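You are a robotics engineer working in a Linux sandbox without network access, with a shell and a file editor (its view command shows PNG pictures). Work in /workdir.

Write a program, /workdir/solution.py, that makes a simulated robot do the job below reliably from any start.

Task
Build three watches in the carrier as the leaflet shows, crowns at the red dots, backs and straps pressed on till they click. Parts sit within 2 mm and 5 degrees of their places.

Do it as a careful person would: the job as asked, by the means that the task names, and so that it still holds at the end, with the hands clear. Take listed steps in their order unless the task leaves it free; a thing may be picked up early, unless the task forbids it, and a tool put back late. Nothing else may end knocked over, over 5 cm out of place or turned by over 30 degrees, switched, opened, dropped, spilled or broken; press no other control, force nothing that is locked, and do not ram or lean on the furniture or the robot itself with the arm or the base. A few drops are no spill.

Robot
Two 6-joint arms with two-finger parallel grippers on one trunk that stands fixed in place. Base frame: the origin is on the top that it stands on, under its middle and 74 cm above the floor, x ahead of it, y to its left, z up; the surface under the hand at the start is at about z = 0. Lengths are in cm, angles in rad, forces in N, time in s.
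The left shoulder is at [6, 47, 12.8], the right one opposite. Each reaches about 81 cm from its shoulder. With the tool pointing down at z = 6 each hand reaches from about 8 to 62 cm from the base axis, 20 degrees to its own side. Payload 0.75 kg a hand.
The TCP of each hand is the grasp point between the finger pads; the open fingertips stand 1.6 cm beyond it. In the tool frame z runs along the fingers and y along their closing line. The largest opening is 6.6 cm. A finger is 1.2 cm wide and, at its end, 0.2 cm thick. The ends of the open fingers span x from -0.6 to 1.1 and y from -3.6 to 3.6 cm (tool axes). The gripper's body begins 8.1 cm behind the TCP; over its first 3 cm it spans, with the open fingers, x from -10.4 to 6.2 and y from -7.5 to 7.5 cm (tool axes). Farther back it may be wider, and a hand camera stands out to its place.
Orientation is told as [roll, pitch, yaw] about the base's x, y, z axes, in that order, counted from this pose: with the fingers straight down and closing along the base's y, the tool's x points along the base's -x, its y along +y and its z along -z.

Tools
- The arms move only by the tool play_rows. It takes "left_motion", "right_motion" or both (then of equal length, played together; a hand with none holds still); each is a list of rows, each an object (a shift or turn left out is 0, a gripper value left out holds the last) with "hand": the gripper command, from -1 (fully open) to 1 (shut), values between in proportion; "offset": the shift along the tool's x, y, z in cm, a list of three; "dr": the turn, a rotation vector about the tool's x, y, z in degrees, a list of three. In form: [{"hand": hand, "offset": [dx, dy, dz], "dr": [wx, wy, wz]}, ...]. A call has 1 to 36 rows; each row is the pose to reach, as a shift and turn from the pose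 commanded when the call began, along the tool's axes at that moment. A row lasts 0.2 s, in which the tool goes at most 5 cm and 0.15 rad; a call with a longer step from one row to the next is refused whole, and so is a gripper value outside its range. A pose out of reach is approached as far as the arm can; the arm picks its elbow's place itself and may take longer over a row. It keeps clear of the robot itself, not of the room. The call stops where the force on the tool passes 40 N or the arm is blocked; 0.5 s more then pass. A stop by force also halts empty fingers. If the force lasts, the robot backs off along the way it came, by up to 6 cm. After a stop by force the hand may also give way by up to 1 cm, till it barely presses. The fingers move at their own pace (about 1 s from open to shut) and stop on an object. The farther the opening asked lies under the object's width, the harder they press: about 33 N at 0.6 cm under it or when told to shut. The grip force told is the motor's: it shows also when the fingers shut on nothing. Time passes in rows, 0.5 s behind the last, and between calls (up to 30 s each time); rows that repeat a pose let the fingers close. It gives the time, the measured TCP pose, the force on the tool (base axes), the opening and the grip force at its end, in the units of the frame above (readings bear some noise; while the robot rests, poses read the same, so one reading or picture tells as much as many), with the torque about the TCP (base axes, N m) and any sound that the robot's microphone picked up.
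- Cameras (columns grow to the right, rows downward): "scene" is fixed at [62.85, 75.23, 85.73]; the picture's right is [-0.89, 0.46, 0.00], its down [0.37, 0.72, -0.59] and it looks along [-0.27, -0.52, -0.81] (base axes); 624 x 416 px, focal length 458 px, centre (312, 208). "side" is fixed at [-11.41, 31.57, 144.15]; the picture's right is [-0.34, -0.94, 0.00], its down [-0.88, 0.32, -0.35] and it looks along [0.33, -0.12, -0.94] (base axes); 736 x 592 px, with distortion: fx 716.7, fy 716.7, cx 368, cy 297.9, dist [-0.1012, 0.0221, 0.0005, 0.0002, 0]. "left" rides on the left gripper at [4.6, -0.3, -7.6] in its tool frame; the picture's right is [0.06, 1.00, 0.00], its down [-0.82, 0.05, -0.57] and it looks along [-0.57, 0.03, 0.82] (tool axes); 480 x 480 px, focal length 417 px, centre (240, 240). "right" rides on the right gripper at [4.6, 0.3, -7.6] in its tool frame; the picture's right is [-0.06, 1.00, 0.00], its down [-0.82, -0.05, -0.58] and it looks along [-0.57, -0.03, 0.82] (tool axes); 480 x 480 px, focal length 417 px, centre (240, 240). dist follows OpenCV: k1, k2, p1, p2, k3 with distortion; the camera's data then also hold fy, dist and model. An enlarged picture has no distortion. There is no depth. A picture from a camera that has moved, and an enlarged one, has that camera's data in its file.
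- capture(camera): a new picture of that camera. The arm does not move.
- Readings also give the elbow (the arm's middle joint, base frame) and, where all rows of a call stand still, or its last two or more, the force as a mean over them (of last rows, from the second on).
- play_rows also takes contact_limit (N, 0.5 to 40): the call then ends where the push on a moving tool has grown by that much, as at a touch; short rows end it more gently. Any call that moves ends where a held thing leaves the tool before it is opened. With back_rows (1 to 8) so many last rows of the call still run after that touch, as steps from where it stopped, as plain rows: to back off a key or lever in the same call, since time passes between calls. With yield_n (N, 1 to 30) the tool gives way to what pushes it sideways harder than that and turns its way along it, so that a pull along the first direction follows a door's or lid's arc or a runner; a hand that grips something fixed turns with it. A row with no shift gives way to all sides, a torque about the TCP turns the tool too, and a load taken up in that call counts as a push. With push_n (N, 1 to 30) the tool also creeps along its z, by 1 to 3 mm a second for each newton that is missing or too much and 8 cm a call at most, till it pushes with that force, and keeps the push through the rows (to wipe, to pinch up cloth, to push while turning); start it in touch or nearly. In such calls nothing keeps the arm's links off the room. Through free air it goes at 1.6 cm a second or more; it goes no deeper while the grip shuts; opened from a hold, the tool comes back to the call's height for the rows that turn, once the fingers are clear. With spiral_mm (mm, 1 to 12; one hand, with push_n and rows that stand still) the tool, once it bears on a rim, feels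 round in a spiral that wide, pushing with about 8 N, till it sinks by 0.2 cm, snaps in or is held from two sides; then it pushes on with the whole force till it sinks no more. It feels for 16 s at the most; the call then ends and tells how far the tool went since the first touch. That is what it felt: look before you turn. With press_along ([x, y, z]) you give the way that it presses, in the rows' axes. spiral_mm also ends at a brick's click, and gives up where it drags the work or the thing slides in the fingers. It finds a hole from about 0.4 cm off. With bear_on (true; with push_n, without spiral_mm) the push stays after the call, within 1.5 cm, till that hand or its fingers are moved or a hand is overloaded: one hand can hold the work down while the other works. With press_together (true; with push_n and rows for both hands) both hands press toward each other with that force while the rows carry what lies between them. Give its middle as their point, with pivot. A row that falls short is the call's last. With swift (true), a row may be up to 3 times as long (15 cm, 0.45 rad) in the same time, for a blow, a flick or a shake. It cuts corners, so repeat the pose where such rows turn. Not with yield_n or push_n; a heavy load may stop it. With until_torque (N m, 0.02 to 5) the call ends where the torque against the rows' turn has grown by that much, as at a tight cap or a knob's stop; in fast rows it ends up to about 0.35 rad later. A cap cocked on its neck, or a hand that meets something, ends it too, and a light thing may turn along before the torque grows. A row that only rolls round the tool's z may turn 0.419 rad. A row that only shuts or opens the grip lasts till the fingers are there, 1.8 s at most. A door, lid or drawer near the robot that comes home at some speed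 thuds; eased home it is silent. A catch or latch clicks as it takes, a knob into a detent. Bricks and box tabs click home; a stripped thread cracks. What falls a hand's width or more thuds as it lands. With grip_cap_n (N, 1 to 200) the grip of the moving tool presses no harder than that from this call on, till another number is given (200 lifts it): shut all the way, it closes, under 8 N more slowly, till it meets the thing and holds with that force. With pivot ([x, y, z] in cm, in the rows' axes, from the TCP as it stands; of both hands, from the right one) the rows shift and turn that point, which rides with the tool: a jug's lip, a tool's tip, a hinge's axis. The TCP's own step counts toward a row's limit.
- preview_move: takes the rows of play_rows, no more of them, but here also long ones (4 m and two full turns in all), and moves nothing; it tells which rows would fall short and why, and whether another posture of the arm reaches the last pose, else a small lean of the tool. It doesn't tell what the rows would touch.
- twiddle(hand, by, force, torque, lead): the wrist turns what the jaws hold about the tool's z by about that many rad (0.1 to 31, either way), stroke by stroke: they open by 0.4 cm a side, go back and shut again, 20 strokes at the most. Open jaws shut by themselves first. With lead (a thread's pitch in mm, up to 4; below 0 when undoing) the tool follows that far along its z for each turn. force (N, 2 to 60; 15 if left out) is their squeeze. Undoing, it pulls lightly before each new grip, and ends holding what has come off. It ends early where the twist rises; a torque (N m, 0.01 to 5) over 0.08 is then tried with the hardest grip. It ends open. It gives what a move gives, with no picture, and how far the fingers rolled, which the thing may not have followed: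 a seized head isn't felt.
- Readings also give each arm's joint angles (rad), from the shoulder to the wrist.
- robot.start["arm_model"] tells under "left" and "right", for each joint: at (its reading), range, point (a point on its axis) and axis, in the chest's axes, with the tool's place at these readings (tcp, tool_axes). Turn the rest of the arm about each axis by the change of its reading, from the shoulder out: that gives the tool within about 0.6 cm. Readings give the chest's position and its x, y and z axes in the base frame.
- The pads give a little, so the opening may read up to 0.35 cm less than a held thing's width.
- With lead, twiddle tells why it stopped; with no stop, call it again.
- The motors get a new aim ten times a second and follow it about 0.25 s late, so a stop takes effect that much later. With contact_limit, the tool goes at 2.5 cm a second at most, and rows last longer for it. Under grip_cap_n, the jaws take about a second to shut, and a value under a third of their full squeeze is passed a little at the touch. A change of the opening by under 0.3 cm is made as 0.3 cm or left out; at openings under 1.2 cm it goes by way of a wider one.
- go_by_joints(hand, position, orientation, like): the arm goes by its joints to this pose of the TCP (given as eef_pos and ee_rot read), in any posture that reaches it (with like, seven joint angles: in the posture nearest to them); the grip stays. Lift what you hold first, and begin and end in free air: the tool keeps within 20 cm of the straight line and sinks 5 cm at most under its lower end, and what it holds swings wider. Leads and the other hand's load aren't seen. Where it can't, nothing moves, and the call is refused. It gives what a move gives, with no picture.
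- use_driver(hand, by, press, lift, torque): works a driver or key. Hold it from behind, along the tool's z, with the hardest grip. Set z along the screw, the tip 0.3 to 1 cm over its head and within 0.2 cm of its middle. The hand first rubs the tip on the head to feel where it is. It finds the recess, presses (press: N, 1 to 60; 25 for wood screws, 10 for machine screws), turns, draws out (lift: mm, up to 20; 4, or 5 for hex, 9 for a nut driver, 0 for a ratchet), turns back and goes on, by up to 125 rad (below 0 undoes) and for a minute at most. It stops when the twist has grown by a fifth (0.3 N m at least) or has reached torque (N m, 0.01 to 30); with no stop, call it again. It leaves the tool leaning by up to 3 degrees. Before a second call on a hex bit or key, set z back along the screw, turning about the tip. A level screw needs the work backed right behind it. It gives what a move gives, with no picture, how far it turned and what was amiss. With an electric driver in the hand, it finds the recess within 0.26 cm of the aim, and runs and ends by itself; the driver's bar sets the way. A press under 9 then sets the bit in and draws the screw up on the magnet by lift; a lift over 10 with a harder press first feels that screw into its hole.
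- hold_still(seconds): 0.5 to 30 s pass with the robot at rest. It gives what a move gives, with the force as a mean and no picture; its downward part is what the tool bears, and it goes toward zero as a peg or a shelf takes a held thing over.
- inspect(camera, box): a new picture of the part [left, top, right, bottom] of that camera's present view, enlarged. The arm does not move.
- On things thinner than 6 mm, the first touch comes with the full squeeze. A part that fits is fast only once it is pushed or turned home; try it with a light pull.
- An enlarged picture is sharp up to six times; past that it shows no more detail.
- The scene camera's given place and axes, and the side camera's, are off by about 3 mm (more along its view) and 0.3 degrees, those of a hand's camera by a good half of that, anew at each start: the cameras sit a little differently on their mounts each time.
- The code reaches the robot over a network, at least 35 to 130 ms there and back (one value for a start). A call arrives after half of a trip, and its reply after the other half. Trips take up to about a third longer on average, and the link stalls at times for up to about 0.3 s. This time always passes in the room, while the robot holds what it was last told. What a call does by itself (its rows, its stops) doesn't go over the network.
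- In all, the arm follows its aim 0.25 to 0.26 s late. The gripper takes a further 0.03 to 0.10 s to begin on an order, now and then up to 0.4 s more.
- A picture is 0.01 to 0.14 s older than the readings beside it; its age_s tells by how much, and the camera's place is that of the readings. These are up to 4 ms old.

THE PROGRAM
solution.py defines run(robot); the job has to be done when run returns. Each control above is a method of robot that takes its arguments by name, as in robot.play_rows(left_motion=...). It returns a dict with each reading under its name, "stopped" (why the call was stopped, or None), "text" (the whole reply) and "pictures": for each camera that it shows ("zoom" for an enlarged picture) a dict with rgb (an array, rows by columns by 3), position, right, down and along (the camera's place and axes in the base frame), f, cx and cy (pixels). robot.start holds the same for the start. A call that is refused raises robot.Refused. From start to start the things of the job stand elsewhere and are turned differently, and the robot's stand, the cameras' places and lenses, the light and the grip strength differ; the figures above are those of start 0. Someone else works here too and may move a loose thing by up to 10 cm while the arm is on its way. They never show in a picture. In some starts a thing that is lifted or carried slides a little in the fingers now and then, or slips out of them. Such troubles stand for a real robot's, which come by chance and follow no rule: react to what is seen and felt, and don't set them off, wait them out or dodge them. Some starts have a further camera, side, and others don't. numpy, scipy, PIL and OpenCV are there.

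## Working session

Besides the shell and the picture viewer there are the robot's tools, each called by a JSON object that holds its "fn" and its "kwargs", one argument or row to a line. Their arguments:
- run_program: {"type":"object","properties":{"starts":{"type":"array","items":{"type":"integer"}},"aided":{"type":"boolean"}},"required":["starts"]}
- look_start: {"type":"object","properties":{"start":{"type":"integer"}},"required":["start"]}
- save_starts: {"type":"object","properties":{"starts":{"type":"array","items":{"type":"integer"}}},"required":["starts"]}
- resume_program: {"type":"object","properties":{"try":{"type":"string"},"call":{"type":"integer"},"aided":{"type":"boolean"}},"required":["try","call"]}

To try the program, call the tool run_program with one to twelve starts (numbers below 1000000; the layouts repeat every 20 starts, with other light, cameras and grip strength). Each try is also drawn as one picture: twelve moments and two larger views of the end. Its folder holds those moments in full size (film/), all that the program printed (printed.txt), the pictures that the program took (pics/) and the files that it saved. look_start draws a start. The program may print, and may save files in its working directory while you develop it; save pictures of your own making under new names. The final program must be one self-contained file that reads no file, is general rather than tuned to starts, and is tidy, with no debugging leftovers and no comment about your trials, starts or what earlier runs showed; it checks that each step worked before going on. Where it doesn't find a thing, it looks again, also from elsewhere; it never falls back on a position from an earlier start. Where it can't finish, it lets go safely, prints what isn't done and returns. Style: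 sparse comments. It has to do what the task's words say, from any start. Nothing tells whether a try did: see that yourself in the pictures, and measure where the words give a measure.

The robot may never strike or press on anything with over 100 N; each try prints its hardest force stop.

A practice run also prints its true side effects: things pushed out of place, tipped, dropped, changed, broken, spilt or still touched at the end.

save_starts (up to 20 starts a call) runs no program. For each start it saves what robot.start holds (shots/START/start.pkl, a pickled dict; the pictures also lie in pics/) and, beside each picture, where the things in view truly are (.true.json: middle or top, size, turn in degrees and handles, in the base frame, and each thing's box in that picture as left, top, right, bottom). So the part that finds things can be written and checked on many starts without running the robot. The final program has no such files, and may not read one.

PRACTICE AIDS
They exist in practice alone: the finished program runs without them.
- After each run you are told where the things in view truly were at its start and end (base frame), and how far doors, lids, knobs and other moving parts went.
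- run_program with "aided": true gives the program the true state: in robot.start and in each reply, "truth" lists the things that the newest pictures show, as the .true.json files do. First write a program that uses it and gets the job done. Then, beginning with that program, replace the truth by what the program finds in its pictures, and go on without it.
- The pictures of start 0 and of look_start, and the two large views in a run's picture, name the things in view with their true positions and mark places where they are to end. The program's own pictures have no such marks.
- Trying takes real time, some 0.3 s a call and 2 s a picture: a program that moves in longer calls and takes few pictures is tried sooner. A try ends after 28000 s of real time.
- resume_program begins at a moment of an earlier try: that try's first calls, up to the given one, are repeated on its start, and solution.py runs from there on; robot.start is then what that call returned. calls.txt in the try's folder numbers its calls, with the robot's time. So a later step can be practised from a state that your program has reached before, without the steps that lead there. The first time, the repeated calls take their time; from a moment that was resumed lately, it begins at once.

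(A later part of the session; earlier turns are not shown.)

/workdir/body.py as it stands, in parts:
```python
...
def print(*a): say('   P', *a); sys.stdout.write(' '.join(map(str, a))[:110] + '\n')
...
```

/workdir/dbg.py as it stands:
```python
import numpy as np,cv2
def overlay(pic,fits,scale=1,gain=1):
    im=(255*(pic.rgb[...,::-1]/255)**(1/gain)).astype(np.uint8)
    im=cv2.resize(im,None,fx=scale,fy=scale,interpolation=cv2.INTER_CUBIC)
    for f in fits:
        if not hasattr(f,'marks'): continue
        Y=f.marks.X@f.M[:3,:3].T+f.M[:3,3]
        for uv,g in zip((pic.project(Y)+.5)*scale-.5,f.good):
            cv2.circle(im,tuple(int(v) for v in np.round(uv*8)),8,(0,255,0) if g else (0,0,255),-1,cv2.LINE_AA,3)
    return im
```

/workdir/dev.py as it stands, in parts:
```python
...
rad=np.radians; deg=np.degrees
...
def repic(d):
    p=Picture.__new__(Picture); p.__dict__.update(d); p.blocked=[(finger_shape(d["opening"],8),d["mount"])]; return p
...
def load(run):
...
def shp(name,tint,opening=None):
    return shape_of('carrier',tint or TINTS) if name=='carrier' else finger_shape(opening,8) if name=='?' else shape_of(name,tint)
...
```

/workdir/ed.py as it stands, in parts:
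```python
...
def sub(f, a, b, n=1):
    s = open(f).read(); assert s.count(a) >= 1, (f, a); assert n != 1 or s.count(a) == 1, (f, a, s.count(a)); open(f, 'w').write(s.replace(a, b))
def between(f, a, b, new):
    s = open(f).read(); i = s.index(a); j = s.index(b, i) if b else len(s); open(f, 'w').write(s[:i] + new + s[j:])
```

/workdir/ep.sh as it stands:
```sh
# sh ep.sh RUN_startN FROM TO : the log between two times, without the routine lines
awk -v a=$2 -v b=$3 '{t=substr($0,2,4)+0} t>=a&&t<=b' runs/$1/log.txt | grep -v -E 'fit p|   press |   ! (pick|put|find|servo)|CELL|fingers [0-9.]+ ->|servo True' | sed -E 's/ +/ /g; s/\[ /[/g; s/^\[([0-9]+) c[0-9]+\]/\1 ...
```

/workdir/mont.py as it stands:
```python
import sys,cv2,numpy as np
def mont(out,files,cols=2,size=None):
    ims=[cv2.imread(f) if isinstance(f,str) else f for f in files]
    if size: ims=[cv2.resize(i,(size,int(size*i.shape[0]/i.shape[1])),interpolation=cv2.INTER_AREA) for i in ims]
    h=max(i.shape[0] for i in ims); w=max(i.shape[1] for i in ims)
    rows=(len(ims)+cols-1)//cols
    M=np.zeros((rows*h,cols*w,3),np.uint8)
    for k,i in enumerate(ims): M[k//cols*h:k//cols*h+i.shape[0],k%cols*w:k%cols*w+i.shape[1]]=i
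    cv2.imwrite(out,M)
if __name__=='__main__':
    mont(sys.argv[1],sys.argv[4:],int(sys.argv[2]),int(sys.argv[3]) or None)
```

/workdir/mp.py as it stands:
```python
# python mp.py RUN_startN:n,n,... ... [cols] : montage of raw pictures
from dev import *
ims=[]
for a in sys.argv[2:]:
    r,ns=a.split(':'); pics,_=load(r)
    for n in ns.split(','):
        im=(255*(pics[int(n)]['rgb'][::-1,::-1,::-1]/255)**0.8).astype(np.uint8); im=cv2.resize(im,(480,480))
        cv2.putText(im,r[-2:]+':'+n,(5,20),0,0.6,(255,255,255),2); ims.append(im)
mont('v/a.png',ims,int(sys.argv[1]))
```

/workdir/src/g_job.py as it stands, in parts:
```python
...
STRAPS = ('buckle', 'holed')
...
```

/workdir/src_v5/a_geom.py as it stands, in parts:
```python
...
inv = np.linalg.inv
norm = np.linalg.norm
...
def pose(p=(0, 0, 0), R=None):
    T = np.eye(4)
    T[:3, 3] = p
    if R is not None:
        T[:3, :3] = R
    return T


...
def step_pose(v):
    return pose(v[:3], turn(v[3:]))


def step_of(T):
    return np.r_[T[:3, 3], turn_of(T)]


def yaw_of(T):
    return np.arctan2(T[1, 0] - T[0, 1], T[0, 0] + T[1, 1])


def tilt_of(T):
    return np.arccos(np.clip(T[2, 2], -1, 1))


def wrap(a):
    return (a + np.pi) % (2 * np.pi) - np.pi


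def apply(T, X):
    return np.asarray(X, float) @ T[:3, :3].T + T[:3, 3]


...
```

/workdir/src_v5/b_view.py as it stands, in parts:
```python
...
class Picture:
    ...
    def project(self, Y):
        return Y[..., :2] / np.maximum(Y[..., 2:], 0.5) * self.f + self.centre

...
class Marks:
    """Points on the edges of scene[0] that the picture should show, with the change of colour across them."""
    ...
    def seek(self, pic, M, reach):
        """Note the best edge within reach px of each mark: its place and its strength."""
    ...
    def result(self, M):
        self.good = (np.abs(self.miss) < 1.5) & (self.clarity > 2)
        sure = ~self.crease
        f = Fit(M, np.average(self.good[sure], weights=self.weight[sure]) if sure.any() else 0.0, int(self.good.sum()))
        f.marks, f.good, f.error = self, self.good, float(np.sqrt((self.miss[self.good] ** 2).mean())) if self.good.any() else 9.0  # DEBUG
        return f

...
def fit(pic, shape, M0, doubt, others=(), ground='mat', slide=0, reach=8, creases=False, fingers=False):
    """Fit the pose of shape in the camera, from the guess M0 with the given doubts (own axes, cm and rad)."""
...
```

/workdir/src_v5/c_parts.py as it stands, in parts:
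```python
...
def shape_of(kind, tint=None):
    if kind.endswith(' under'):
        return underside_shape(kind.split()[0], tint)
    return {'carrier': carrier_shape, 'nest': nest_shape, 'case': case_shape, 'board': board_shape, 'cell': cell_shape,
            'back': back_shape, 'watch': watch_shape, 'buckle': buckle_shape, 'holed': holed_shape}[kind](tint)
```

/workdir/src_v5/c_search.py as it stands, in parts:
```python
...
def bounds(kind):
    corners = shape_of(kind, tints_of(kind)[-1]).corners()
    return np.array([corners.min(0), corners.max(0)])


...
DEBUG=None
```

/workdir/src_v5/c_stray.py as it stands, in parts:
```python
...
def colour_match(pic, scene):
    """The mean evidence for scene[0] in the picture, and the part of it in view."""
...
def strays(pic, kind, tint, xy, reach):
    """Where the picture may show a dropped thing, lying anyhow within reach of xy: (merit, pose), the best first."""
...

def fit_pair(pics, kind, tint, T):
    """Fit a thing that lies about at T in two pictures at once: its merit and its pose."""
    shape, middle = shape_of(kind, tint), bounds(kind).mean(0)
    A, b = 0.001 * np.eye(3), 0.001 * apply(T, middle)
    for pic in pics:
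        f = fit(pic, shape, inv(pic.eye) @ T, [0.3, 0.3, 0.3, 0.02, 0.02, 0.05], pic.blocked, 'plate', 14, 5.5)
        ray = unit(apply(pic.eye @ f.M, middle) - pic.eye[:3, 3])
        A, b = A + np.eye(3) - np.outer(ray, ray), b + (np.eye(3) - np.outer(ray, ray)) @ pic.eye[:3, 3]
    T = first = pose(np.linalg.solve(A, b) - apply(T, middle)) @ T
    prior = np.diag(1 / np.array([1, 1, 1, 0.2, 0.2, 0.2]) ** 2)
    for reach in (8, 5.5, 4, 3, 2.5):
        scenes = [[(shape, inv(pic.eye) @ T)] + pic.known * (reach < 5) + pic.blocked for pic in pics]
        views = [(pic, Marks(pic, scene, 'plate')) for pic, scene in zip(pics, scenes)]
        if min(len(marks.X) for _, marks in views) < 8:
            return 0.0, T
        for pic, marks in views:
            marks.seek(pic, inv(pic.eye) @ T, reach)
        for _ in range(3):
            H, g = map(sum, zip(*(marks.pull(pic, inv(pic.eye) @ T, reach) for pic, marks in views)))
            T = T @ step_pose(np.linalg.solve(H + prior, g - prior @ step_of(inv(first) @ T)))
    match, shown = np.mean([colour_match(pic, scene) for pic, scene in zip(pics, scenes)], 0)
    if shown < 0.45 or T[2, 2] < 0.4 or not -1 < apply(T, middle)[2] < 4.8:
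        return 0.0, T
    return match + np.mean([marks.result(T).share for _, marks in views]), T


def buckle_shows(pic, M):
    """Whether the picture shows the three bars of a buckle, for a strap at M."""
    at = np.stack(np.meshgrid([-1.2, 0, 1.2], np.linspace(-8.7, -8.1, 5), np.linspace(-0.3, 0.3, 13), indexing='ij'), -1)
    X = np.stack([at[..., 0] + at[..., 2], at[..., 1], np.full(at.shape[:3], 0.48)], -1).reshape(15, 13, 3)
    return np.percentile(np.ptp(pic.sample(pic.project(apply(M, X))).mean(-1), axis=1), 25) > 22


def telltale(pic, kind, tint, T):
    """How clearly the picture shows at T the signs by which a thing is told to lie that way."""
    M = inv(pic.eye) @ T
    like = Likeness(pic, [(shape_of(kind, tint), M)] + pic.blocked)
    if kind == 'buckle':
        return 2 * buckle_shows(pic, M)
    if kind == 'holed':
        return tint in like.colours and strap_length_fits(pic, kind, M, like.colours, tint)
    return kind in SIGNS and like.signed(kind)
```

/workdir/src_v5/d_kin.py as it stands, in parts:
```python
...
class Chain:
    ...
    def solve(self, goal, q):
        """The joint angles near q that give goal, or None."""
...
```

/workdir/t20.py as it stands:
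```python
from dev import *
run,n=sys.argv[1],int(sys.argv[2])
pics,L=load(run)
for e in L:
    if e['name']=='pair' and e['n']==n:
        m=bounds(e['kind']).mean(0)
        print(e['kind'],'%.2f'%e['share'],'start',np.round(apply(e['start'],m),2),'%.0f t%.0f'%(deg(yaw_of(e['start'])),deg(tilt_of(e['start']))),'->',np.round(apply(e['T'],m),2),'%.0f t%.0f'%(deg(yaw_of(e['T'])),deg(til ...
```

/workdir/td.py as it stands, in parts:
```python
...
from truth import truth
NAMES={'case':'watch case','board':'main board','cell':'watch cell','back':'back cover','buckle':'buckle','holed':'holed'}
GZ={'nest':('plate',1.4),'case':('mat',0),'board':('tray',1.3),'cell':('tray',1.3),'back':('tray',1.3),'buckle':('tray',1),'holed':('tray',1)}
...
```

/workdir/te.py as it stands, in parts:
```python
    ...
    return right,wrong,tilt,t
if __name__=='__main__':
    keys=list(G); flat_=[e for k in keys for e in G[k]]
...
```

View /workdir/v/a.png

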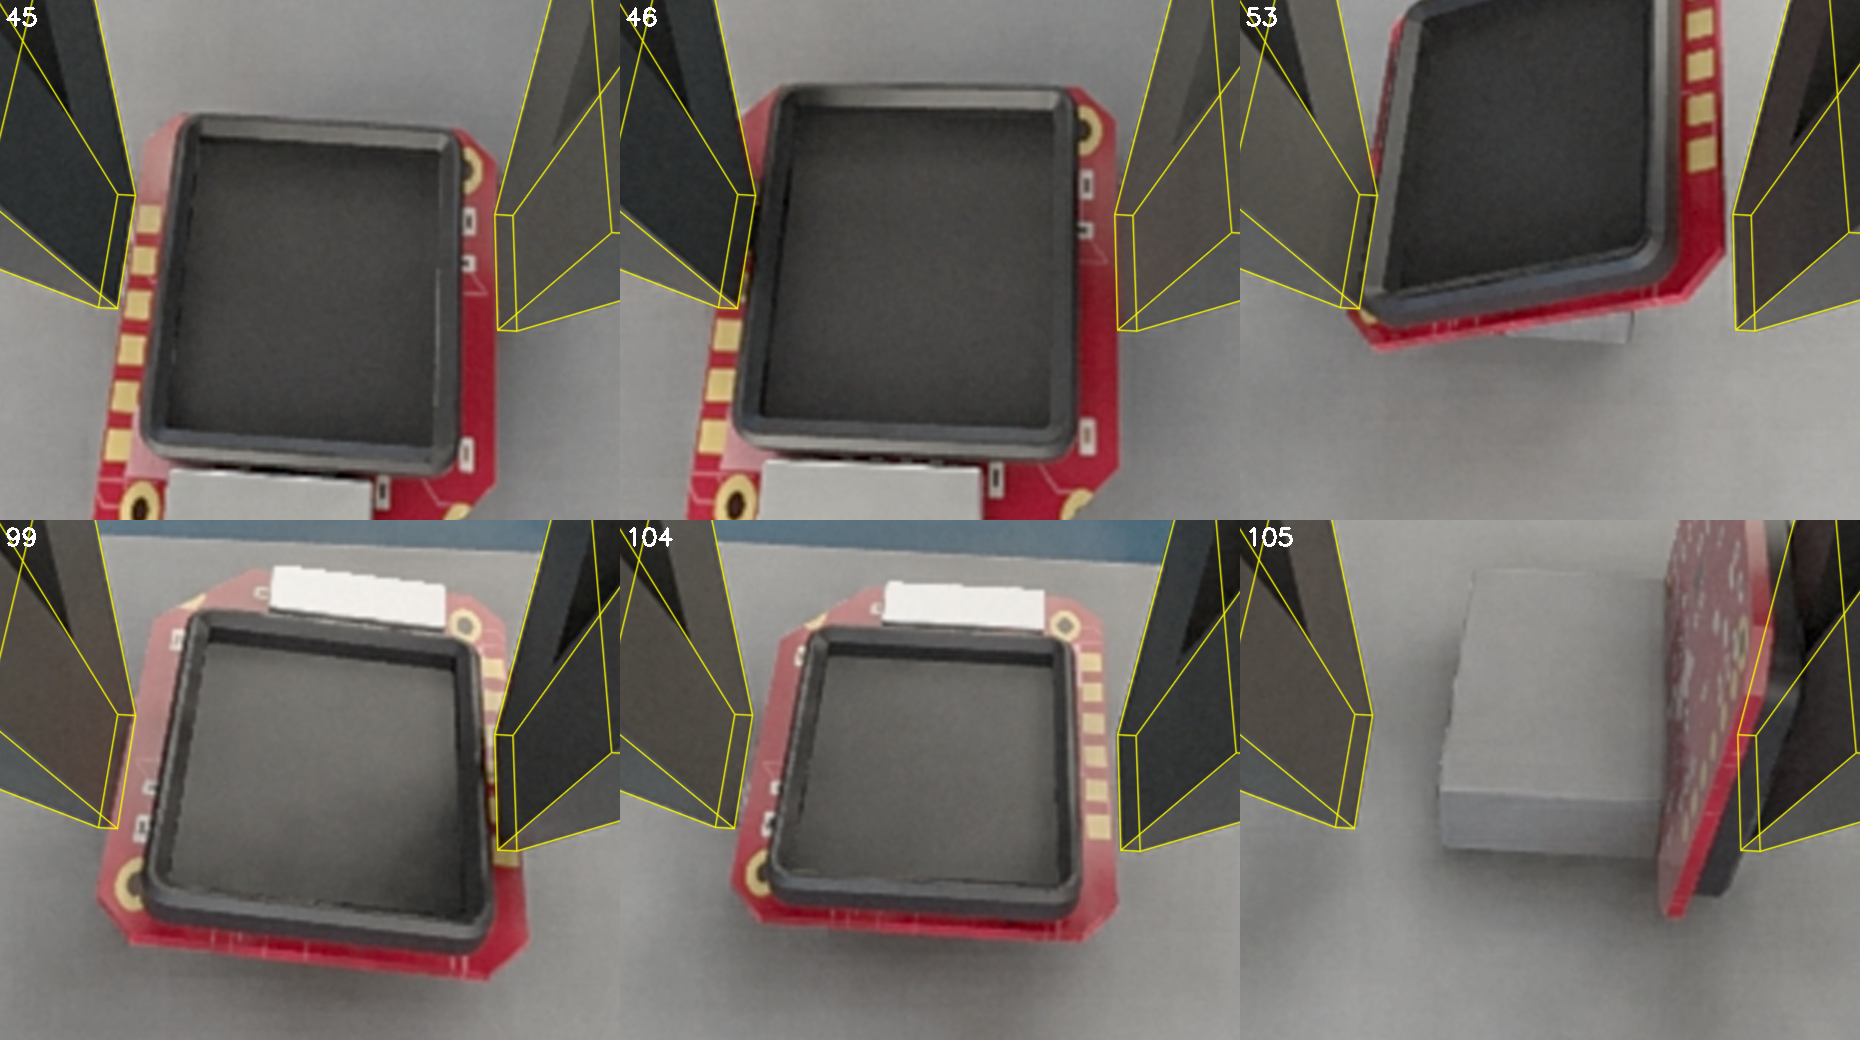

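```bash
cd /workdir && W=190 sh ep.sh 050_start103 960 1750 | grep -v -E "pair p|strays p|put seat|seen p.*True|heard: snap|pressed.*True|ALONG" | sed -E 's/black \[[^]]*\] y-?[0-9.]+ t[0-9]+; white \[[^]]*\] y-?[0-9.]+ t[0-9]+;//' | head -70
```

```text
977 nudged cell white proud -0.01
977 INSTALL cell white True real 1128 MB 175
991 FOUND back pink [26.15 -40.41 1.54 -106.96] p229
1003 picked back pink right heading 180 lean 0 opening 4.46 8.3 [0.08 0. -0.06] [0. -0.3 -0. ]
1006 EVENT stopped in row 5 (right hand): the held thing left the tool; the commanded pose is now the []
1006 P the right arm was stopped: stopped in row 5 (right hand): the held thing left the tool; the commanded pose is now the measured one
1011 TRUTH back  pink [26.8, -39.5, 1.6] y-111.0 t0 trail [[27.0, -39.0], [27.0, -38.0], [26.0, -40.0]]
1024 EXAMINED p235 back none
1033 EXAMINED p237 back under [26.66 -39.72 1.62 74.36] t2
1033 FOUND back pink [26.65 -39.71 1.32 74.36] p237
1048 picked back pink right heading -90 lean 28 opening 3.75 5.3 [-0.02 0. -0.1 ] [-0. 0. 0.]
1064 TURNED back pink p241
1064 TRUTH back  pink [46.5, -5.8, 1.3] y-89.0 t180 trail [[47.0, -6.0]]
1075 EXAMINED p244 back under [46.1 -6.75 1.97 98.12] t15
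1075 FOUND back pink [-3.61 10.71 0.63 -176.97] p244
1087 P the back pink is not where it was put
1087 TRUTH back  pink [46.5, -5.8, 1.3] y-89.0 t180 trail [[46.0, -7.0]]
1104 EXAMINED p248 back under [46.07 -6.76 1.95 98.7 ] t14
1104 FOUND back pink [-3.6 10.73 0.63 -176.43] p248
1116 P the back pink is not where it was put
1116 TRUTH back  pink [46.5, -5.8, 1.3] y-89.0 t180 trail [[46.0, -7.0]]
1133 EXAMINED p252 back under [47.07 -5.87 0.52 -84.16] t3
1133 FOUND back pink [-4.32 11.82 -0.82 0.69] p252
1156 servo False p257 [-0.03 0.14 0.58] [0.8 -0.8 -0.2] r 58
1156 P the fingers did not get down round the back pink
1158 TRUTH back  pink [46.5, -5.7, 1.3] y-88.0 t180 trail [[47.0, -6.0]]
1175 EXAMINED p260 back under [46.02 -6.78 2.24 99.84] t14
1175 FOUND back pink [-3.6 10.64 0.88 -175.24] p260
1188 P the back pink is not where it was put
1188 TRUTH back  pink [46.5, -5.7, 1.3] y-88.0 t180 trail [[46.0, -7.0]]
1208 EXAMINED p264 back under [46.29 -6.16 1.27 -85.23] t14
1208 FOUND back pink [-4.06 11.04 -0.09 -0.34] p264
1217 P the back pink is not where it was put
1219 TRUTH back  pink [46.5, -5.7, 1.3] y-88.0 t180 trail [[46.0, -7.0]]
1232 EXAMINED p268 back under [46.25 -6.2 1.38 -85.73] t14
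1232 FOUND back pink [-4.02 11. 0.02 -0.79] p268
1254 servo False p273 [0.18 0.16 0.48] [0.6 -0.1 -0.1] r 58
1261 P the fingers missed the back pink
1263 TRUTH back  pink [48.3, -5.7, 1.3] y-96.0 t180 trail [[47.0, -6.0]]
1282 EXAMINED p277 back under [48.26 -5.94 1.43 -94.3 ] t12
1282 FOUND back pink [-4.32 12.79 -0.06 -9.18] p277
1292 P the back pink is not where it was put
1294 TRUTH back  pink [48.3, -5.7, 1.3] y-96.0 t180 trail [[48.0, -6.0]]
1306 EXAMINED p281 back under [48.65 -5.97 1.14 88.95] t1
1306 FOUND back pink [-4.32 13.29 -0.26 173.99] p281
1330 picked back pink right heading 90 lean 28 opening 3.75 4.8 [-0.01 0. 0.07] [0. 0.1 -0. ]
1354 TURNED back pink p286
1354 TRUTH back  pink [46.8, -5.8, 1.3] y90.0 t0 trail [[47.0, -6.0]]
1366 EXAMINED p289 back under none
1377 EXAMINED p291 back [46.59 -6.5 1.39 95.15] t9
1377 FOUND back pink [-3.86 11.45 -0.08 -0.05] p291
1386 P the back pink is not where it was put
1386 TRUTH back  pink [46.8, -5.8, 1.3] y90.0 t0 trail [[47.0, -7.0]]
1403 EXAMINED p295 back under none
1415 EXAMINED p297 back none
1454 EXAMINED p305 back none
1474 EXAMINED p310 back none
1586 P the back pink was not found
1586 TRUTH back  pink [46.8, -5.8, 1.3] y90.0 t0 trail [[47.0, -7.0]]
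1586 INSTALL back pink False real 1821 MB 200
1600 FOUND back black [23.2 -47.28 1.51 -107.14] p329
1616 picked back black right heading 90 lean 6 opening 3.75 6.4 [-0.05 0. -0.05] [-0. -0.2 -0. ]
1654 INSTALL back black True real 1888 MB 202
1659 FOUND back white [29.36 -33.5 1.65 -106.78] p341
1672 picked back white right heading 180 lean 0 opening 4.46 6.7 [-0.04 -0. -0.01] [0. -0.1 -0. ]
1707 INSTALL back white True real 1945 MB 208
1729 EXAMINED p356 buckle none
1741 EXAMINED p358 buckle none
```

```bash
cd /workdir && for n in 235 237 244 291 297; do echo p$n; python t20.py 050_start103 $n; done; grep -E "strays p23[3-7]" runs/050_start103/log.txt | cut -c1-170; python mp.py 4 050_start103:233,234,236,237,243,244,290,291
```

```text
p235
back 0.39 start [ 27.03 -39.73   1.44] 75 t2 -> [ 26.92 -39.94   1.77] 76 t4
back 0.51 start [ 26.84 -40.08   1.5 ] 75 t2 -> [ 26.87 -40.03   1.64] 75 t3
back 0.39 start [ 27.15 -39.43   1.84] 74 t3 -> [ 26.94 -39.91   1.81] 76 t5
back 0.59 start [ 27.17 -39.42   1.84] 74 t0 -> [ 26.86 -40.06   1.62] 75 t4
back under 0.67 start [ 27.03 -39.73   1.36] -105 t2 -> [ 26.97 -39.75   1.95] -101 t14
back under 0.69 start [ 26.84 -40.08   1.38] -105 t2 -> [ 26.97 -39.69   1.61] -105 t5
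p237
back 1.00 start [ 26.68 -39.71   1.62] 75 t2 -> [ 26.66 -39.72   1.71] 74 t2
back 1.00 start [ 27.28 -39.91   1.74] -105 t3 -> [ 26.66 -39.72   1.71] -106 t2
back under 1.22 start [ 26.67 -39.7    1.49] -105 t2 -> [ 26.66 -39.72   1.62] -106 t2
back under 1.22 start [ 27.28 -39.9    1.64] 75 t2 -> [ 26.66 -39.72   1.62] 74 t2
back under 1.22 start [ 27.14 -39.43   1.79] -106 t3 -> [ 26.66 -39.72   1.62] -106 t2
back under 1.22 start [ 27.16 -39.42   1.79] -106 t0 -> [ 26.66 -39.71   1.62] -106 t2
p244
back 0.00 start [46.34 -6.48  1.42] -179 t18 -> [47.08 -5.44 -0.21] -178 t12
back 0.50 start [46.76 -6.04  1.16] 96 t1 -> [46.1  -6.79  2.09] 98 t15
back under 1.34 start [46.33 -6.35  0.85] -84 t1 -> [46.09 -6.76  1.98] -82 t15
back under 1.35 start [46.76 -6.04  1.07] 96 t1 -> [46.1  -6.75  1.97] 98 t15
back under 1.29 start [46.72 -5.88  1.38] -84 t1 -> [47.14 -5.91  0.64] -85 t3
back under 1.25 start [46.71 -5.88  1.38] -84 t0 -> [47.41 -5.74  0.31] -84 t1
p291
back 0.99 start [46.6  -6.44  1.01] -85 t2 -> [46.59 -6.53  1.44] -85 t9
back 1.00 start [46.91 -6.04  1.03] 95 t1 -> [46.59 -6.5   1.39] 95 t9
back 0.00 start [47.23 -5.81  1.33] -86 t1 -> [47.67 -5.23 -0.61] -87 t11
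back 0.00 start [47.22 -5.81  1.33] -86 t0 -> [47.66 -5.27 -0.57] -87 t11
back under 1.12 start [46.58 -6.43  1.05] 96 t4 -> [46.54 -6.85  1.91] 99 t10
back under 1.10 start [46.9  -6.05  0.95] 95 t1 -> [46.57 -6.72  1.69] 98 t9
back under 0.00 start [46.96 -7.05  1.33] -92 t38 -> [47.6  -6.45 -0.1 ] -91 t38
p297
back 0.79 start [46.62 -6.33  0.85] -85 t1 -> [46.39 -6.77  2.  ] -83 t13
back 0.79 start [47.08 -6.04  1.03] 95 t1 -> [46.4  -6.76  1.97] 97 t13
back 0.00 start [47.18 -5.79  1.27] 95 t1 -> [47.57 -5.78  0.19] 95 t5
back 0.00 start [47.17 -5.79  1.27] 95 t0 -> [47.56 -5.79  0.2 ] 95 t5
back under 0.96 start [46.53 -6.43  1.09] 97 t5 -> [46.35 -6.8   1.99] 98 t14
back under 0.52 start [46.64 -7.78  1.5 ] -90 t41 -> [46.43 -8.22  2.6 ] -89 t38
back under 0.96 start [47.08 -6.05  0.94] 95 t1 -> [46.37 -6.77  1.93] 97 t13
back under 0.71 start [47.99 -5.94  1.  ] 102 t29 -> [47.14 -6.74  2.01] 106 t27
[1016 c655]   strays p233 back  [ 26.8 -39.1] 1.17 [ 27.15 -39.43   1.84  73.83] t3; 0.92 [  28.79  -32.79    2.08 -106.67] t2
[1016 c655]   strays p233 back under  [ 26.8 -39.1] 1.36 [  27.14  -39.43    1.79 -106.15] t3; 1.28 [ 26.87 -39.35   1.64  73.67] t25
[1024 c659]   strays p234 back  [ 27.1 -39.4] 1.01 [ 27.03 -39.73   1.44  74.79] t2
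[1024 c659]   strays p235 back  [ 27.1 -39.4] 1.10 [ 26.84 -40.08   1.5   74.79] t2
[1024 c659]   strays p234 back under  [ 27.1 -39.4] 1.30 [  27.03  -39.73    1.36 -105.2 ] t2
[1024 c659]   strays p235 back under  [ 27.1 -39.4] 1.29 [  26.84  -40.08    1.38 -105.37] t2
[1033 c663]   strays p236 back  [ 27.1 -39.4] 1.45 [ 26.68 -39.71   1.62  74.65] t2
[1033 c663]   strays p237 back  [ 27.1 -39.4] 1.48 [  27.28  -39.91    1.74 -105.25] t3
[1033 c663]   strays p236 back under  [ 27.1 -39.4] 1.56 [  26.67  -39.7     1.49 -105.5 ] t2
[1033 c663]   strays p237 back under  [ 27.1 -39.4] 1.47 [ 27.28 -39.9    1.64  74.81] t2
```

View /workdir/v/a.png

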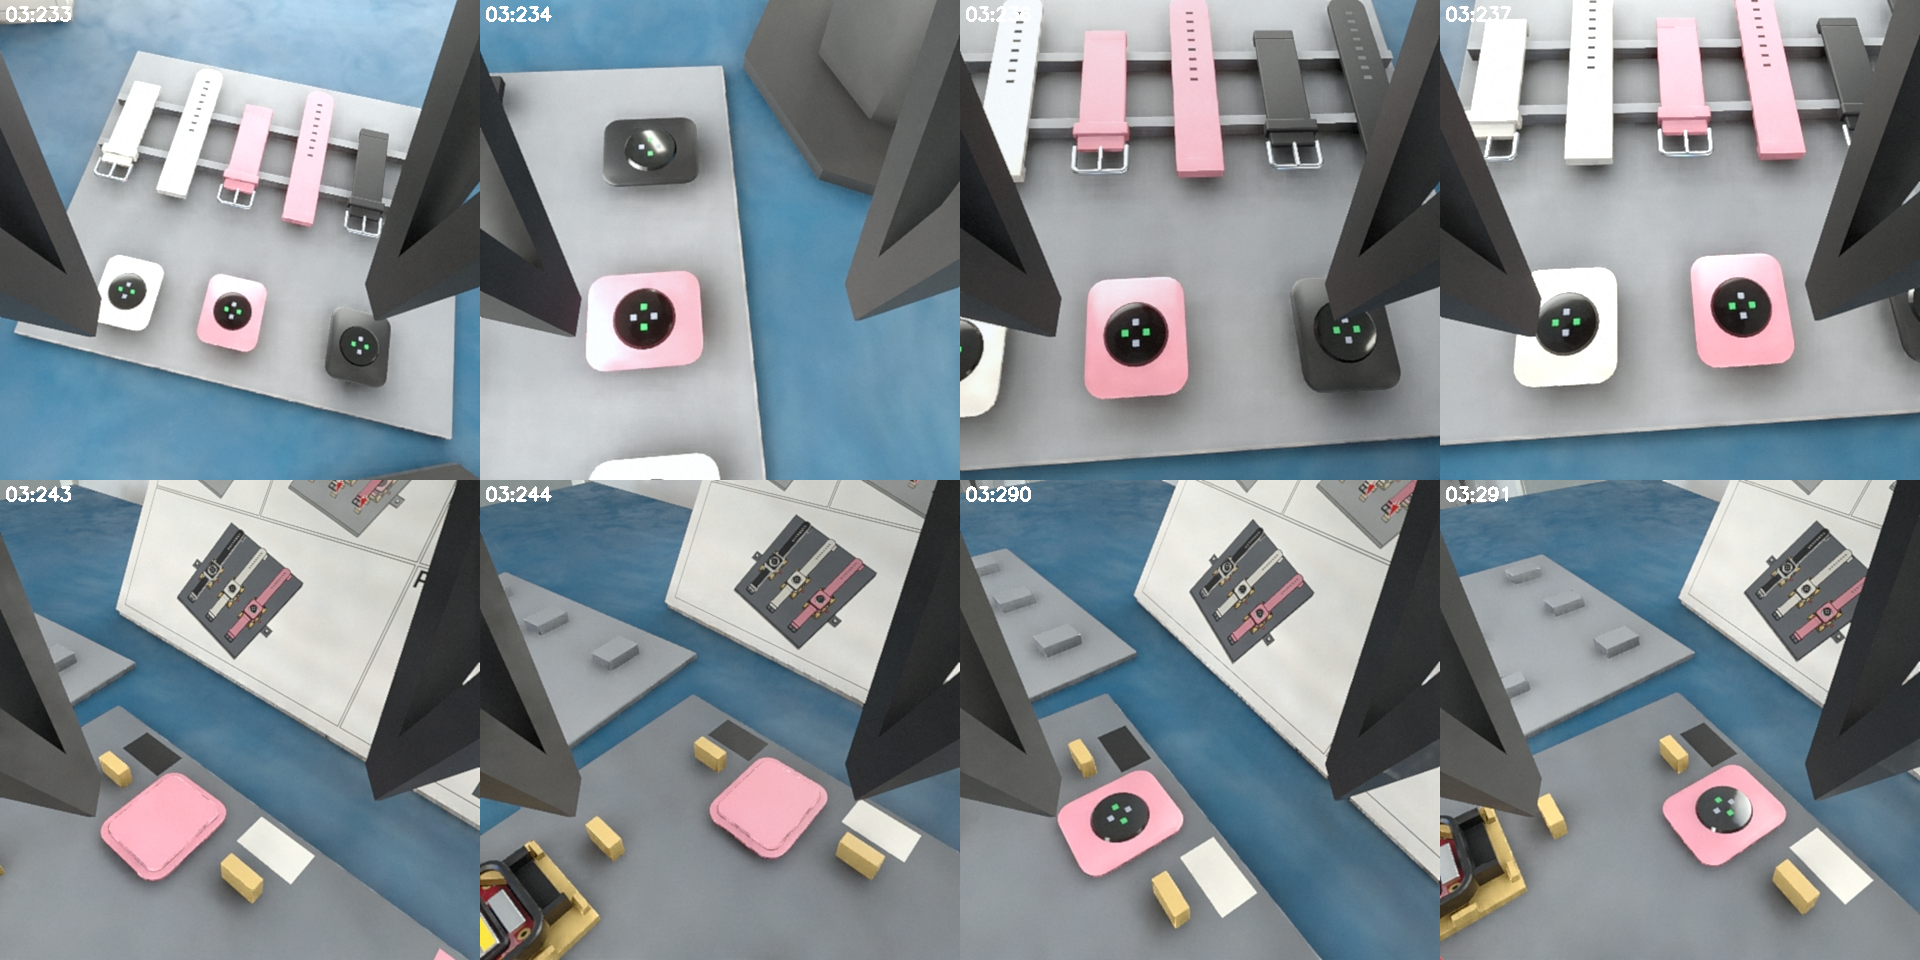

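```bash
cd /workdir && cp -r src src_v6 && cat ed.py && cat > xd.py <<'E'
# build the offline set of examine episodes
from dev import *
out=[]
for d in sorted(glob.glob('runs/04[2-9]_*')+glob.glob('runs/05*')):
    run=d.split('/')[1]
    try: pics,L=load(run)
    except Exception as e: continue
    groups={}
    for e in L:
        if e['name']=='pair': groups.setdefault(e['n'],[]).append(e)
    for n,es in groups.items():
        st=[e for e in L if e['name']=='stray' and e['n']==n]
        if not st or n-1 not in pics or es[0]['truth'] is None: continue
        out.append(dict(run=run,n=n,pics=[pics[n-1],pics[n]],eyes=es[0]['eyes'],known=es[0]['known'],xy=st[0]['xy'],tints=st[0]['tints'],name=es[0]['kind'].split()[0],tint=es[0]['tint'],truth=es[0]['truth'],
           guess=(es[-2]['kind'],es[-2]['start']) if len(es)>1 else None,old=[(e['kind'],e['share'],e['T']) for e in es]))
pickle.dump(out,open('exam.pkl','wb')); print(len(out),Counter((e['name']) for e in out))
E
python xd.py
```

```text
import re
def sub(f, a, b, n=1):
    s = open(f).read(); assert s.count(a) >= 1, (f, a); assert n != 1 or s.count(a) == 1, (f, a, s.count(a)); open(f, 'w').write(s.replace(a, b))
def between(f, a, b, new):
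    s = open(f).read(); i = s.index(a); j = s.index(b, i) if b else len(s); open(f, 'w').write(s[:i] + new + s[j:])
204 Counter({'cell': 45, 'case': 44, 'back': 34, 'buckle': 31, 'board': 29, 'holed': 21})
```

```bash
cd /workdir && python - <<'E'
from ed import *
f='src/c_stray.py'
between(f,'def fit_pair(','def buckle_shows','''def fit_pair(pics, kind, tint, T):
    """Fit a thing that lies about at T in two pictures at once: its merit, and its pose as the second picture has it."""
    shape, middle = shape_of(kind, tint), bounds(kind).mean(0)
    a, b = (apply(pic.eye @ fit(pic, shape, inv(pic.eye) @ T, [0.3, 0.3, 0.3, 0.02, 0.02, 0.05], pic.blocked, 'plate',
                                25, 5.5).M, middle) for pic in pics)
    T = first = pose(b - apply(T, middle)) @ T
    # Unless both pictures show the carrier, the way from one camera to the other is only roughly known.
    gap, slack = a - b, 0.06 if all(pic.known for pic in pics) else 0.4
    prior = np.diag(1 / np.array([1, 1, 1, 0.2, 0.2, 0.2, slack, slack, slack]) ** 2)

    def seen():
        return inv(pics[0].eye) @ pose(gap) @ T, inv(pics[1].eye) @ T

    for reach in (8, 5.5, 4, 3, 2.5):
        scenes = [[(shape, M)] + pic.known * (reach < 5) + pic.blocked for pic, M in zip(pics, seen())]
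        marks = [Marks(pic, scene, 'plate') for pic, scene in zip(pics, scenes)]
        if min(len(m.X) for m in marks) < 8:
            return 0.0, T
        for m, pic, M in zip(marks, pics, seen()):
            m.seek(pic, M, reach)
        for _ in range(3):
            H, g = prior.copy(), -prior @ np.r_[step_of(inv(first) @ T), gap]
            for m, pic, M, k in zip(marks, pics, seen(), (1, 0)):
                J = np.c_[np.eye(6), k * np.eye(6, 3) @ T[:3, :3].T]
                own, pull = m.pull(pic, M, reach)
                H, g = H + J.T @ own @ J, g + J.T @ pull
            step = np.linalg.solve(H, g)
            T, gap = T @ step_pose(step[:6]), gap + step[6:]
    match, shown = np.mean([colour_match(pic, scene) for pic, scene in zip(pics, scenes)], 0)
    if shown < 0.45 or T[2, 2] < 0.4 or not -1 < apply(T, middle)[2] < 4.8:
        return 0.0, T
    signs = np.mean([telltale(pic, kind, tint, M) for pic, M in zip(pics, seen())])
    share = np.mean([m.result(T).share for m in marks])
    if DEBUG: DEBUG(match, share, signs, gap)
    return match + share + 0.5 * signs, T


''')
sub(f,'''def telltale(pic, kind, tint, T):
    """How clearly the picture shows at T the signs by which a thing is told to lie that way."""
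    M = inv(pic.eye) @ T
''','''def telltale(pic, kind, tint, M):
    """How clearly the picture shows, for a thing at M, the signs by which it is told to lie that way."""
''')
E
cat > xe.py <<'E'
# evaluate examine offline -> xe.pkl
from dev import *
import dev,os
from multiprocessing import Pool
cv2.setNumThreads(1)
def setup(e):
    ps=[repic(d) for d in e['pics']]
    for p,eye,kn in zip(ps,e['eyes'],e['known']):
        p.eye=eye; p.known=[(shp(n,t,p.opening),M) for n,t,M in kn]
    a,b=ps
    if b.known and not e.get('both'):
        k=[i for i,x in enumerate(e['known'][0]) if x[0]=='carrier'][0]; sh,M=a.known[k]
        f=fit(a,sh,M,[1,1,1,.06,.06,.06],[x for x in a.known if x[0] is not sh],'mat',30,16)
        if f.share>0.6 and f.count>100:
            D=f.M@inv(M); a.known=[(s,D@T) if n[0]!='?' else (s,T) for (s,T),n in zip(a.known,e['known'][0])]; a.eye=a.eye@inv(D)
        else: a.known=[]
    return ps
def one(e):
    ps=setup(e); name,tint=e['name'],e['tint']; rows=[]
    for under in (False,True)[:2-(name in STRAPS)]:
        form=name+' under'*under
        starts=[T for p in ps for _,T in strays(p,form,tint,e['xy'],3)[:2]]
        if e['guess'] and e['guess'][0]==form: starts+=[e['guess'][1]]
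        for s in starts:
            rec=[]; dev.DEBUG=lambda *a: rec.append(a)
            m,T=fit_pair(ps,form,tint,s)
            if m: rows.append((form,m,T,*rec[0]))
    return rows
if __name__=='__main__':
    E=pickle.load(open('exam.pkl','rb')); t=time.time()
    kinds=sys.argv[1].split(',') if len(sys.argv)>1 else None
    R=pickle.load(open('xe.pkl','rb')) if kinds else {}
    todo=[e for e in E if not kinds or e['name'] in kinds]
    with Pool(2) as p: R.update(zip([(e['run'],e['n']) for e in todo],p.map(one,todo,1)))
    pickle.dump(R,open('xe.pkl','wb')); print(time.time()-t)
E
OMP_NUM_THREADS=1 OPENBLAS_NUM_THREADS=1 python xe.py
```

```text
228.2393033504486
```

```bash
cd /workdir && cat > xs.py <<'E'
from dev import *
from xe import setup
E=pickle.load(open('exam.pkl','rb')); R=pickle.load(open('xe.pkl','rb'))
def score(r): return r[3]+r[4]+W*r[5]
W=float(sys.argv[1]); TH=float(sys.argv[2]); st=Counter(); bad=[]
for e in E:
    rows=R[e['run'],e['n']]
    tr=[t for t in e['truth'] if (e['tint'] is None or e['tint'] in t['name']) and e['name'] in t['name'].replace('watch cell','cell') and norm(np.subtract(t['centre'][:2],e['xy']))<3.2]
    if not any(e['name'] in t['name'] for t in e['truth']): st['stale']+=1; continue
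    t=min(tr,key=lambda t:norm(np.subtract(t['centre'][:2],e['xy']))) if tr else None
    b=max(rows,key=score,default=None)
    ok=b is not None and score(b)>TH
    if t is None: v='false' if ok else 'none ok'
    elif not ok: v='miss' if t['tilt']<50 or t['tilt']>130 else 'edge'
    else:
        under=t['tilt']>90; tt=180-t['tilt'] if under else t['tilt']
        dy=abs(deg(wrap((yaw_of(b[2])-rad(t['yaw']))*(2 if e['name']=='back' or under else 1))))
        v='side' if under!=('under' in b[0]) and e['name'] not in STRAPS else 'tilt' if abs(deg(tilt_of(b[2]))-tt)>7 else 'yaw' if dy>20 and not under else 'good'
    st[v]+=1
    if v not in('good','none ok'):
        print(len(bad),v,e['run'][:3],e['run'][9:],e['n'],e['name'],e['tint'],t and 'z%.1f y%.0f t%.0f'%(t['centre'][2],t['yaw'],t['tilt']),'|',b and '%s m%.2f s%.2f g%.1f z%.1f y%.0f t%.0f gap %.2f'%('U'*('under' in b[0]),*b[3:6],apply(b[2],bounds(b[0]).mean(0))[2],deg(yaw_of(b[2])),deg(tilt_of(b[2])),norm(b[6])))
        bad.append((e,b))
print(st)
if len(sys.argv)>3:
    ims=[]
    for k in map(int,sys.argv[3].split(',')):
        e,b=bad[k]; p=setup(e)[1]; S=3
        im=cv2.resize((255*(p.rgb[...,::-1]/255)**0.8).astype(np.uint8),None,fx=S,fy=S,interpolation=cv2.INTER_CUBIC)
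        c=p.project(apply(inv(p.eye),[*e['xy'],1.3]))
        if b:
            M=inv(p.eye)@b[2]; m=Marks(p,[(shape_of(b[0],e['tint']),M)]+p.blocked,'plate'); c=p.project(apply(M,bounds(b[0]).mean(0)))
            for uv in p.project(apply(M,m.X)): cv2.circle(im,tuple(np.int32(((uv+.5)*S-.5)*8)),10,(0,255,255),-1,cv2.LINE_AA,3)
        r=330 if e['name'] in STRAPS else 230 if e['name']=='case' else 170
        im=cv2.resize(cv2.getRectSubPix(im,(2*r,2*r),tuple(map(float,c*S)))[::-1,::-1],(320,320)); cv2.putText(im,str(k),(5,22),0,.7,(0,255,0),2); ims.append(im)
    mont('v/a.png',ims,6)
E
python xs.py 0.5 1.15
```

```text
0 tilt 045 85 268 back black z1.3 y-90 t0 |  m0.65 s0.79 g1.0 z1.4 y89 t15 gap 0.09
1 miss 049 84 32 case black z1.5 y-89 t180 | U m0.58 s0.51 g0.0 z1.2 y93 t16 gap 0.02
2 tilt 049 84 40 case black z1.5 y-89 t180 | U m0.73 s0.55 g0.0 z1.4 y94 t17 gap 0.01
3 tilt 049 84 44 case black z1.5 y-89 t180 | U m0.76 s0.57 g0.0 z1.3 y-89 t11 gap 0.01
4 miss 049 84 87 board None z1.8 y94 t158 |  m0.29 s0.39 g0.0 z1.8 y-175 t8 gap 0.02
5 tilt 049 84 146 board None z1.9 y124 t25 |  m0.27 s0.54 g1.0 z2.2 y123 t13 gap 0.01
6 tilt 049 84 151 board None z1.9 y124 t25 |  m0.30 s0.57 g1.0 z2.2 y123 t14 gap 0.03
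7 false 049 84 317 holed pink None |  m0.77 s0.89 g1.0 z1.6 y87 t2 gap 0.72
8 false 049 89 29 case pink None |  m-0.03 s0.90 g1.0 z0.6 y-19 t1 gap 0.18
9 false 049 89 124 cell None None | U m0.89 s0.74 g0.0 z1.3 y-0 t30 gap 0.35
10 false 049 89 127 cell None None | U m0.85 s0.66 g0.0 z1.6 y-1 t30 gap 0.18
11 false 049 89 134 cell None None | U m0.87 s0.88 g0.0 z2.7 y-179 t23 gap 0.57
12 false 049 89 141 cell None None | U m0.84 s0.62 g0.0 z1.8 y-0 t36 gap 0.44
13 false 049 89 146 cell None None | U m0.86 s0.66 g0.0 z1.7 y-1 t36 gap 0.35
14 false 049 89 149 cell None None | U m0.72 s0.57 g0.0 z2.2 y-93 t7 gap 0.22
15 false 049 89 155 cell None None | U m0.58 s0.57 g0.0 z1.1 y-92 t24 gap 0.29
16 false 049 89 157 cell None None | U m0.63 s0.56 g0.0 z1.3 y-92 t22 gap 0.31
17 false 049 89 172 cell None None | U m0.67 s0.62 g0.0 z1.5 y-3 t7 gap 0.09
18 false 049 89 190 cell None None | U m0.69 s0.55 g0.0 z1.7 y-94 t17 gap 0.19
19 false 049 89 196 cell None None | U m0.73 s0.61 g0.0 z1.4 y-4 t16 gap 0.41
20 false 049 89 214 cell None None | U m0.73 s0.58 g0.0 z1.1 y176 t6 gap 0.01
21 false 049 92 335 cell None None | U m0.89 s0.92 g0.0 z1.2 y27 t35 gap 0.25
22 false 049 92 345 cell None None | U m0.87 s0.83 g0.0 z1.5 y18 t33 gap 0.03
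23 false 049 92 350 cell None None | U m0.79 s0.81 g0.0 z1.1 y-159 t38 gap 0.07
24 false 049 92 352 cell None None | U m0.87 s0.65 g0.0 z1.8 y-159 t40 gap 0.34
25 false 049 92 357 cell None None | U m0.82 s0.81 g0.0 z1.4 y-160 t37 gap 0.00
26 false 049 92 362 cell None None | U m0.86 s0.65 g0.0 z1.9 y-156 t38 gap 0.67
27 false 049 92 364 cell None None | U m0.73 s0.83 g0.0 z1.4 y-161 t47 gap 0.10
28 false 049 92 371 cell None None | U m0.96 s0.87 g0.0 z1.5 y21 t39 gap 0.56
29 false 049 92 376 cell None None | U m0.78 s0.70 g0.0 z1.7 y-160 t36 gap 0.21
30 false 049 92 378 cell None None | U m0.77 s0.67 g0.0 z1.5 y-160 t36 gap 0.00
31 false 049 92 383 cell None None | U m0.85 s0.67 g0.0 z1.7 y-159 t38 gap 0.29
32 tilt 050 100 96 cell None z0.8 y-95 t28 |  m0.71 s0.84 g1.0 z0.8 y-91 t11 gap 0.07
33 tilt 050 101 121 cell None z1.2 y-89 t0 |  m0.70 s1.00 g1.0 z1.0 y-88 t8 gap 0.29
34 tilt 050 102 118 cell None z1.2 y-90 t0 |  m0.68 s0.99 g1.0 z1.1 y-86 t10 gap 0.27
35 tilt 050 103 108 board None z2.1 y95 t93 | U m0.93 s0.99 g0.0 z0.9 y-83 t2 gap 0.29
36 tilt 050 103 203 cell None z1.2 y-89 t0 |  m0.57 s1.00 g1.0 z0.8 y-84 t8 gap 0.56
37 side 050 103 205 cell None z1.2 y-89 t0 | U m0.55 s0.86 g0.0 z0.6 y-83 t31 gap 0.56
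38 false 050 103 305 back pink None |  m-0.01 s1.00 g1.0 z1.7 y-106 t2 gap 0.64
39 false 050 103 310 back pink None |  m-0.02 s1.00 g1.0 z1.7 y-106 t1 gap 0.61
40 miss 050 107 671 buckle black z1.9 y91 t177 |  m-0.01 s0.87 g0.0 z2.1 y91 t5 gap 0.20
41 tilt 050 107 673 buckle black z1.9 y91 t177 |  m-0.11 s0.47 g2.0 z0.8 y91 t33 gap 0.34
Counter({'good': 105, 'stale': 37, 'false': 27, 'none ok': 20, 'tilt': 11, 'miss': 3, 'side': 1})
```

```bash
cd /workdir && python xs.py 0.5 1.15 0,1,2,4,5,7,8,9,11,14,17,21,23,28,32,33,34,36,37,38,40,41,35,20 >/dev/null
```

```text
(no output)
```

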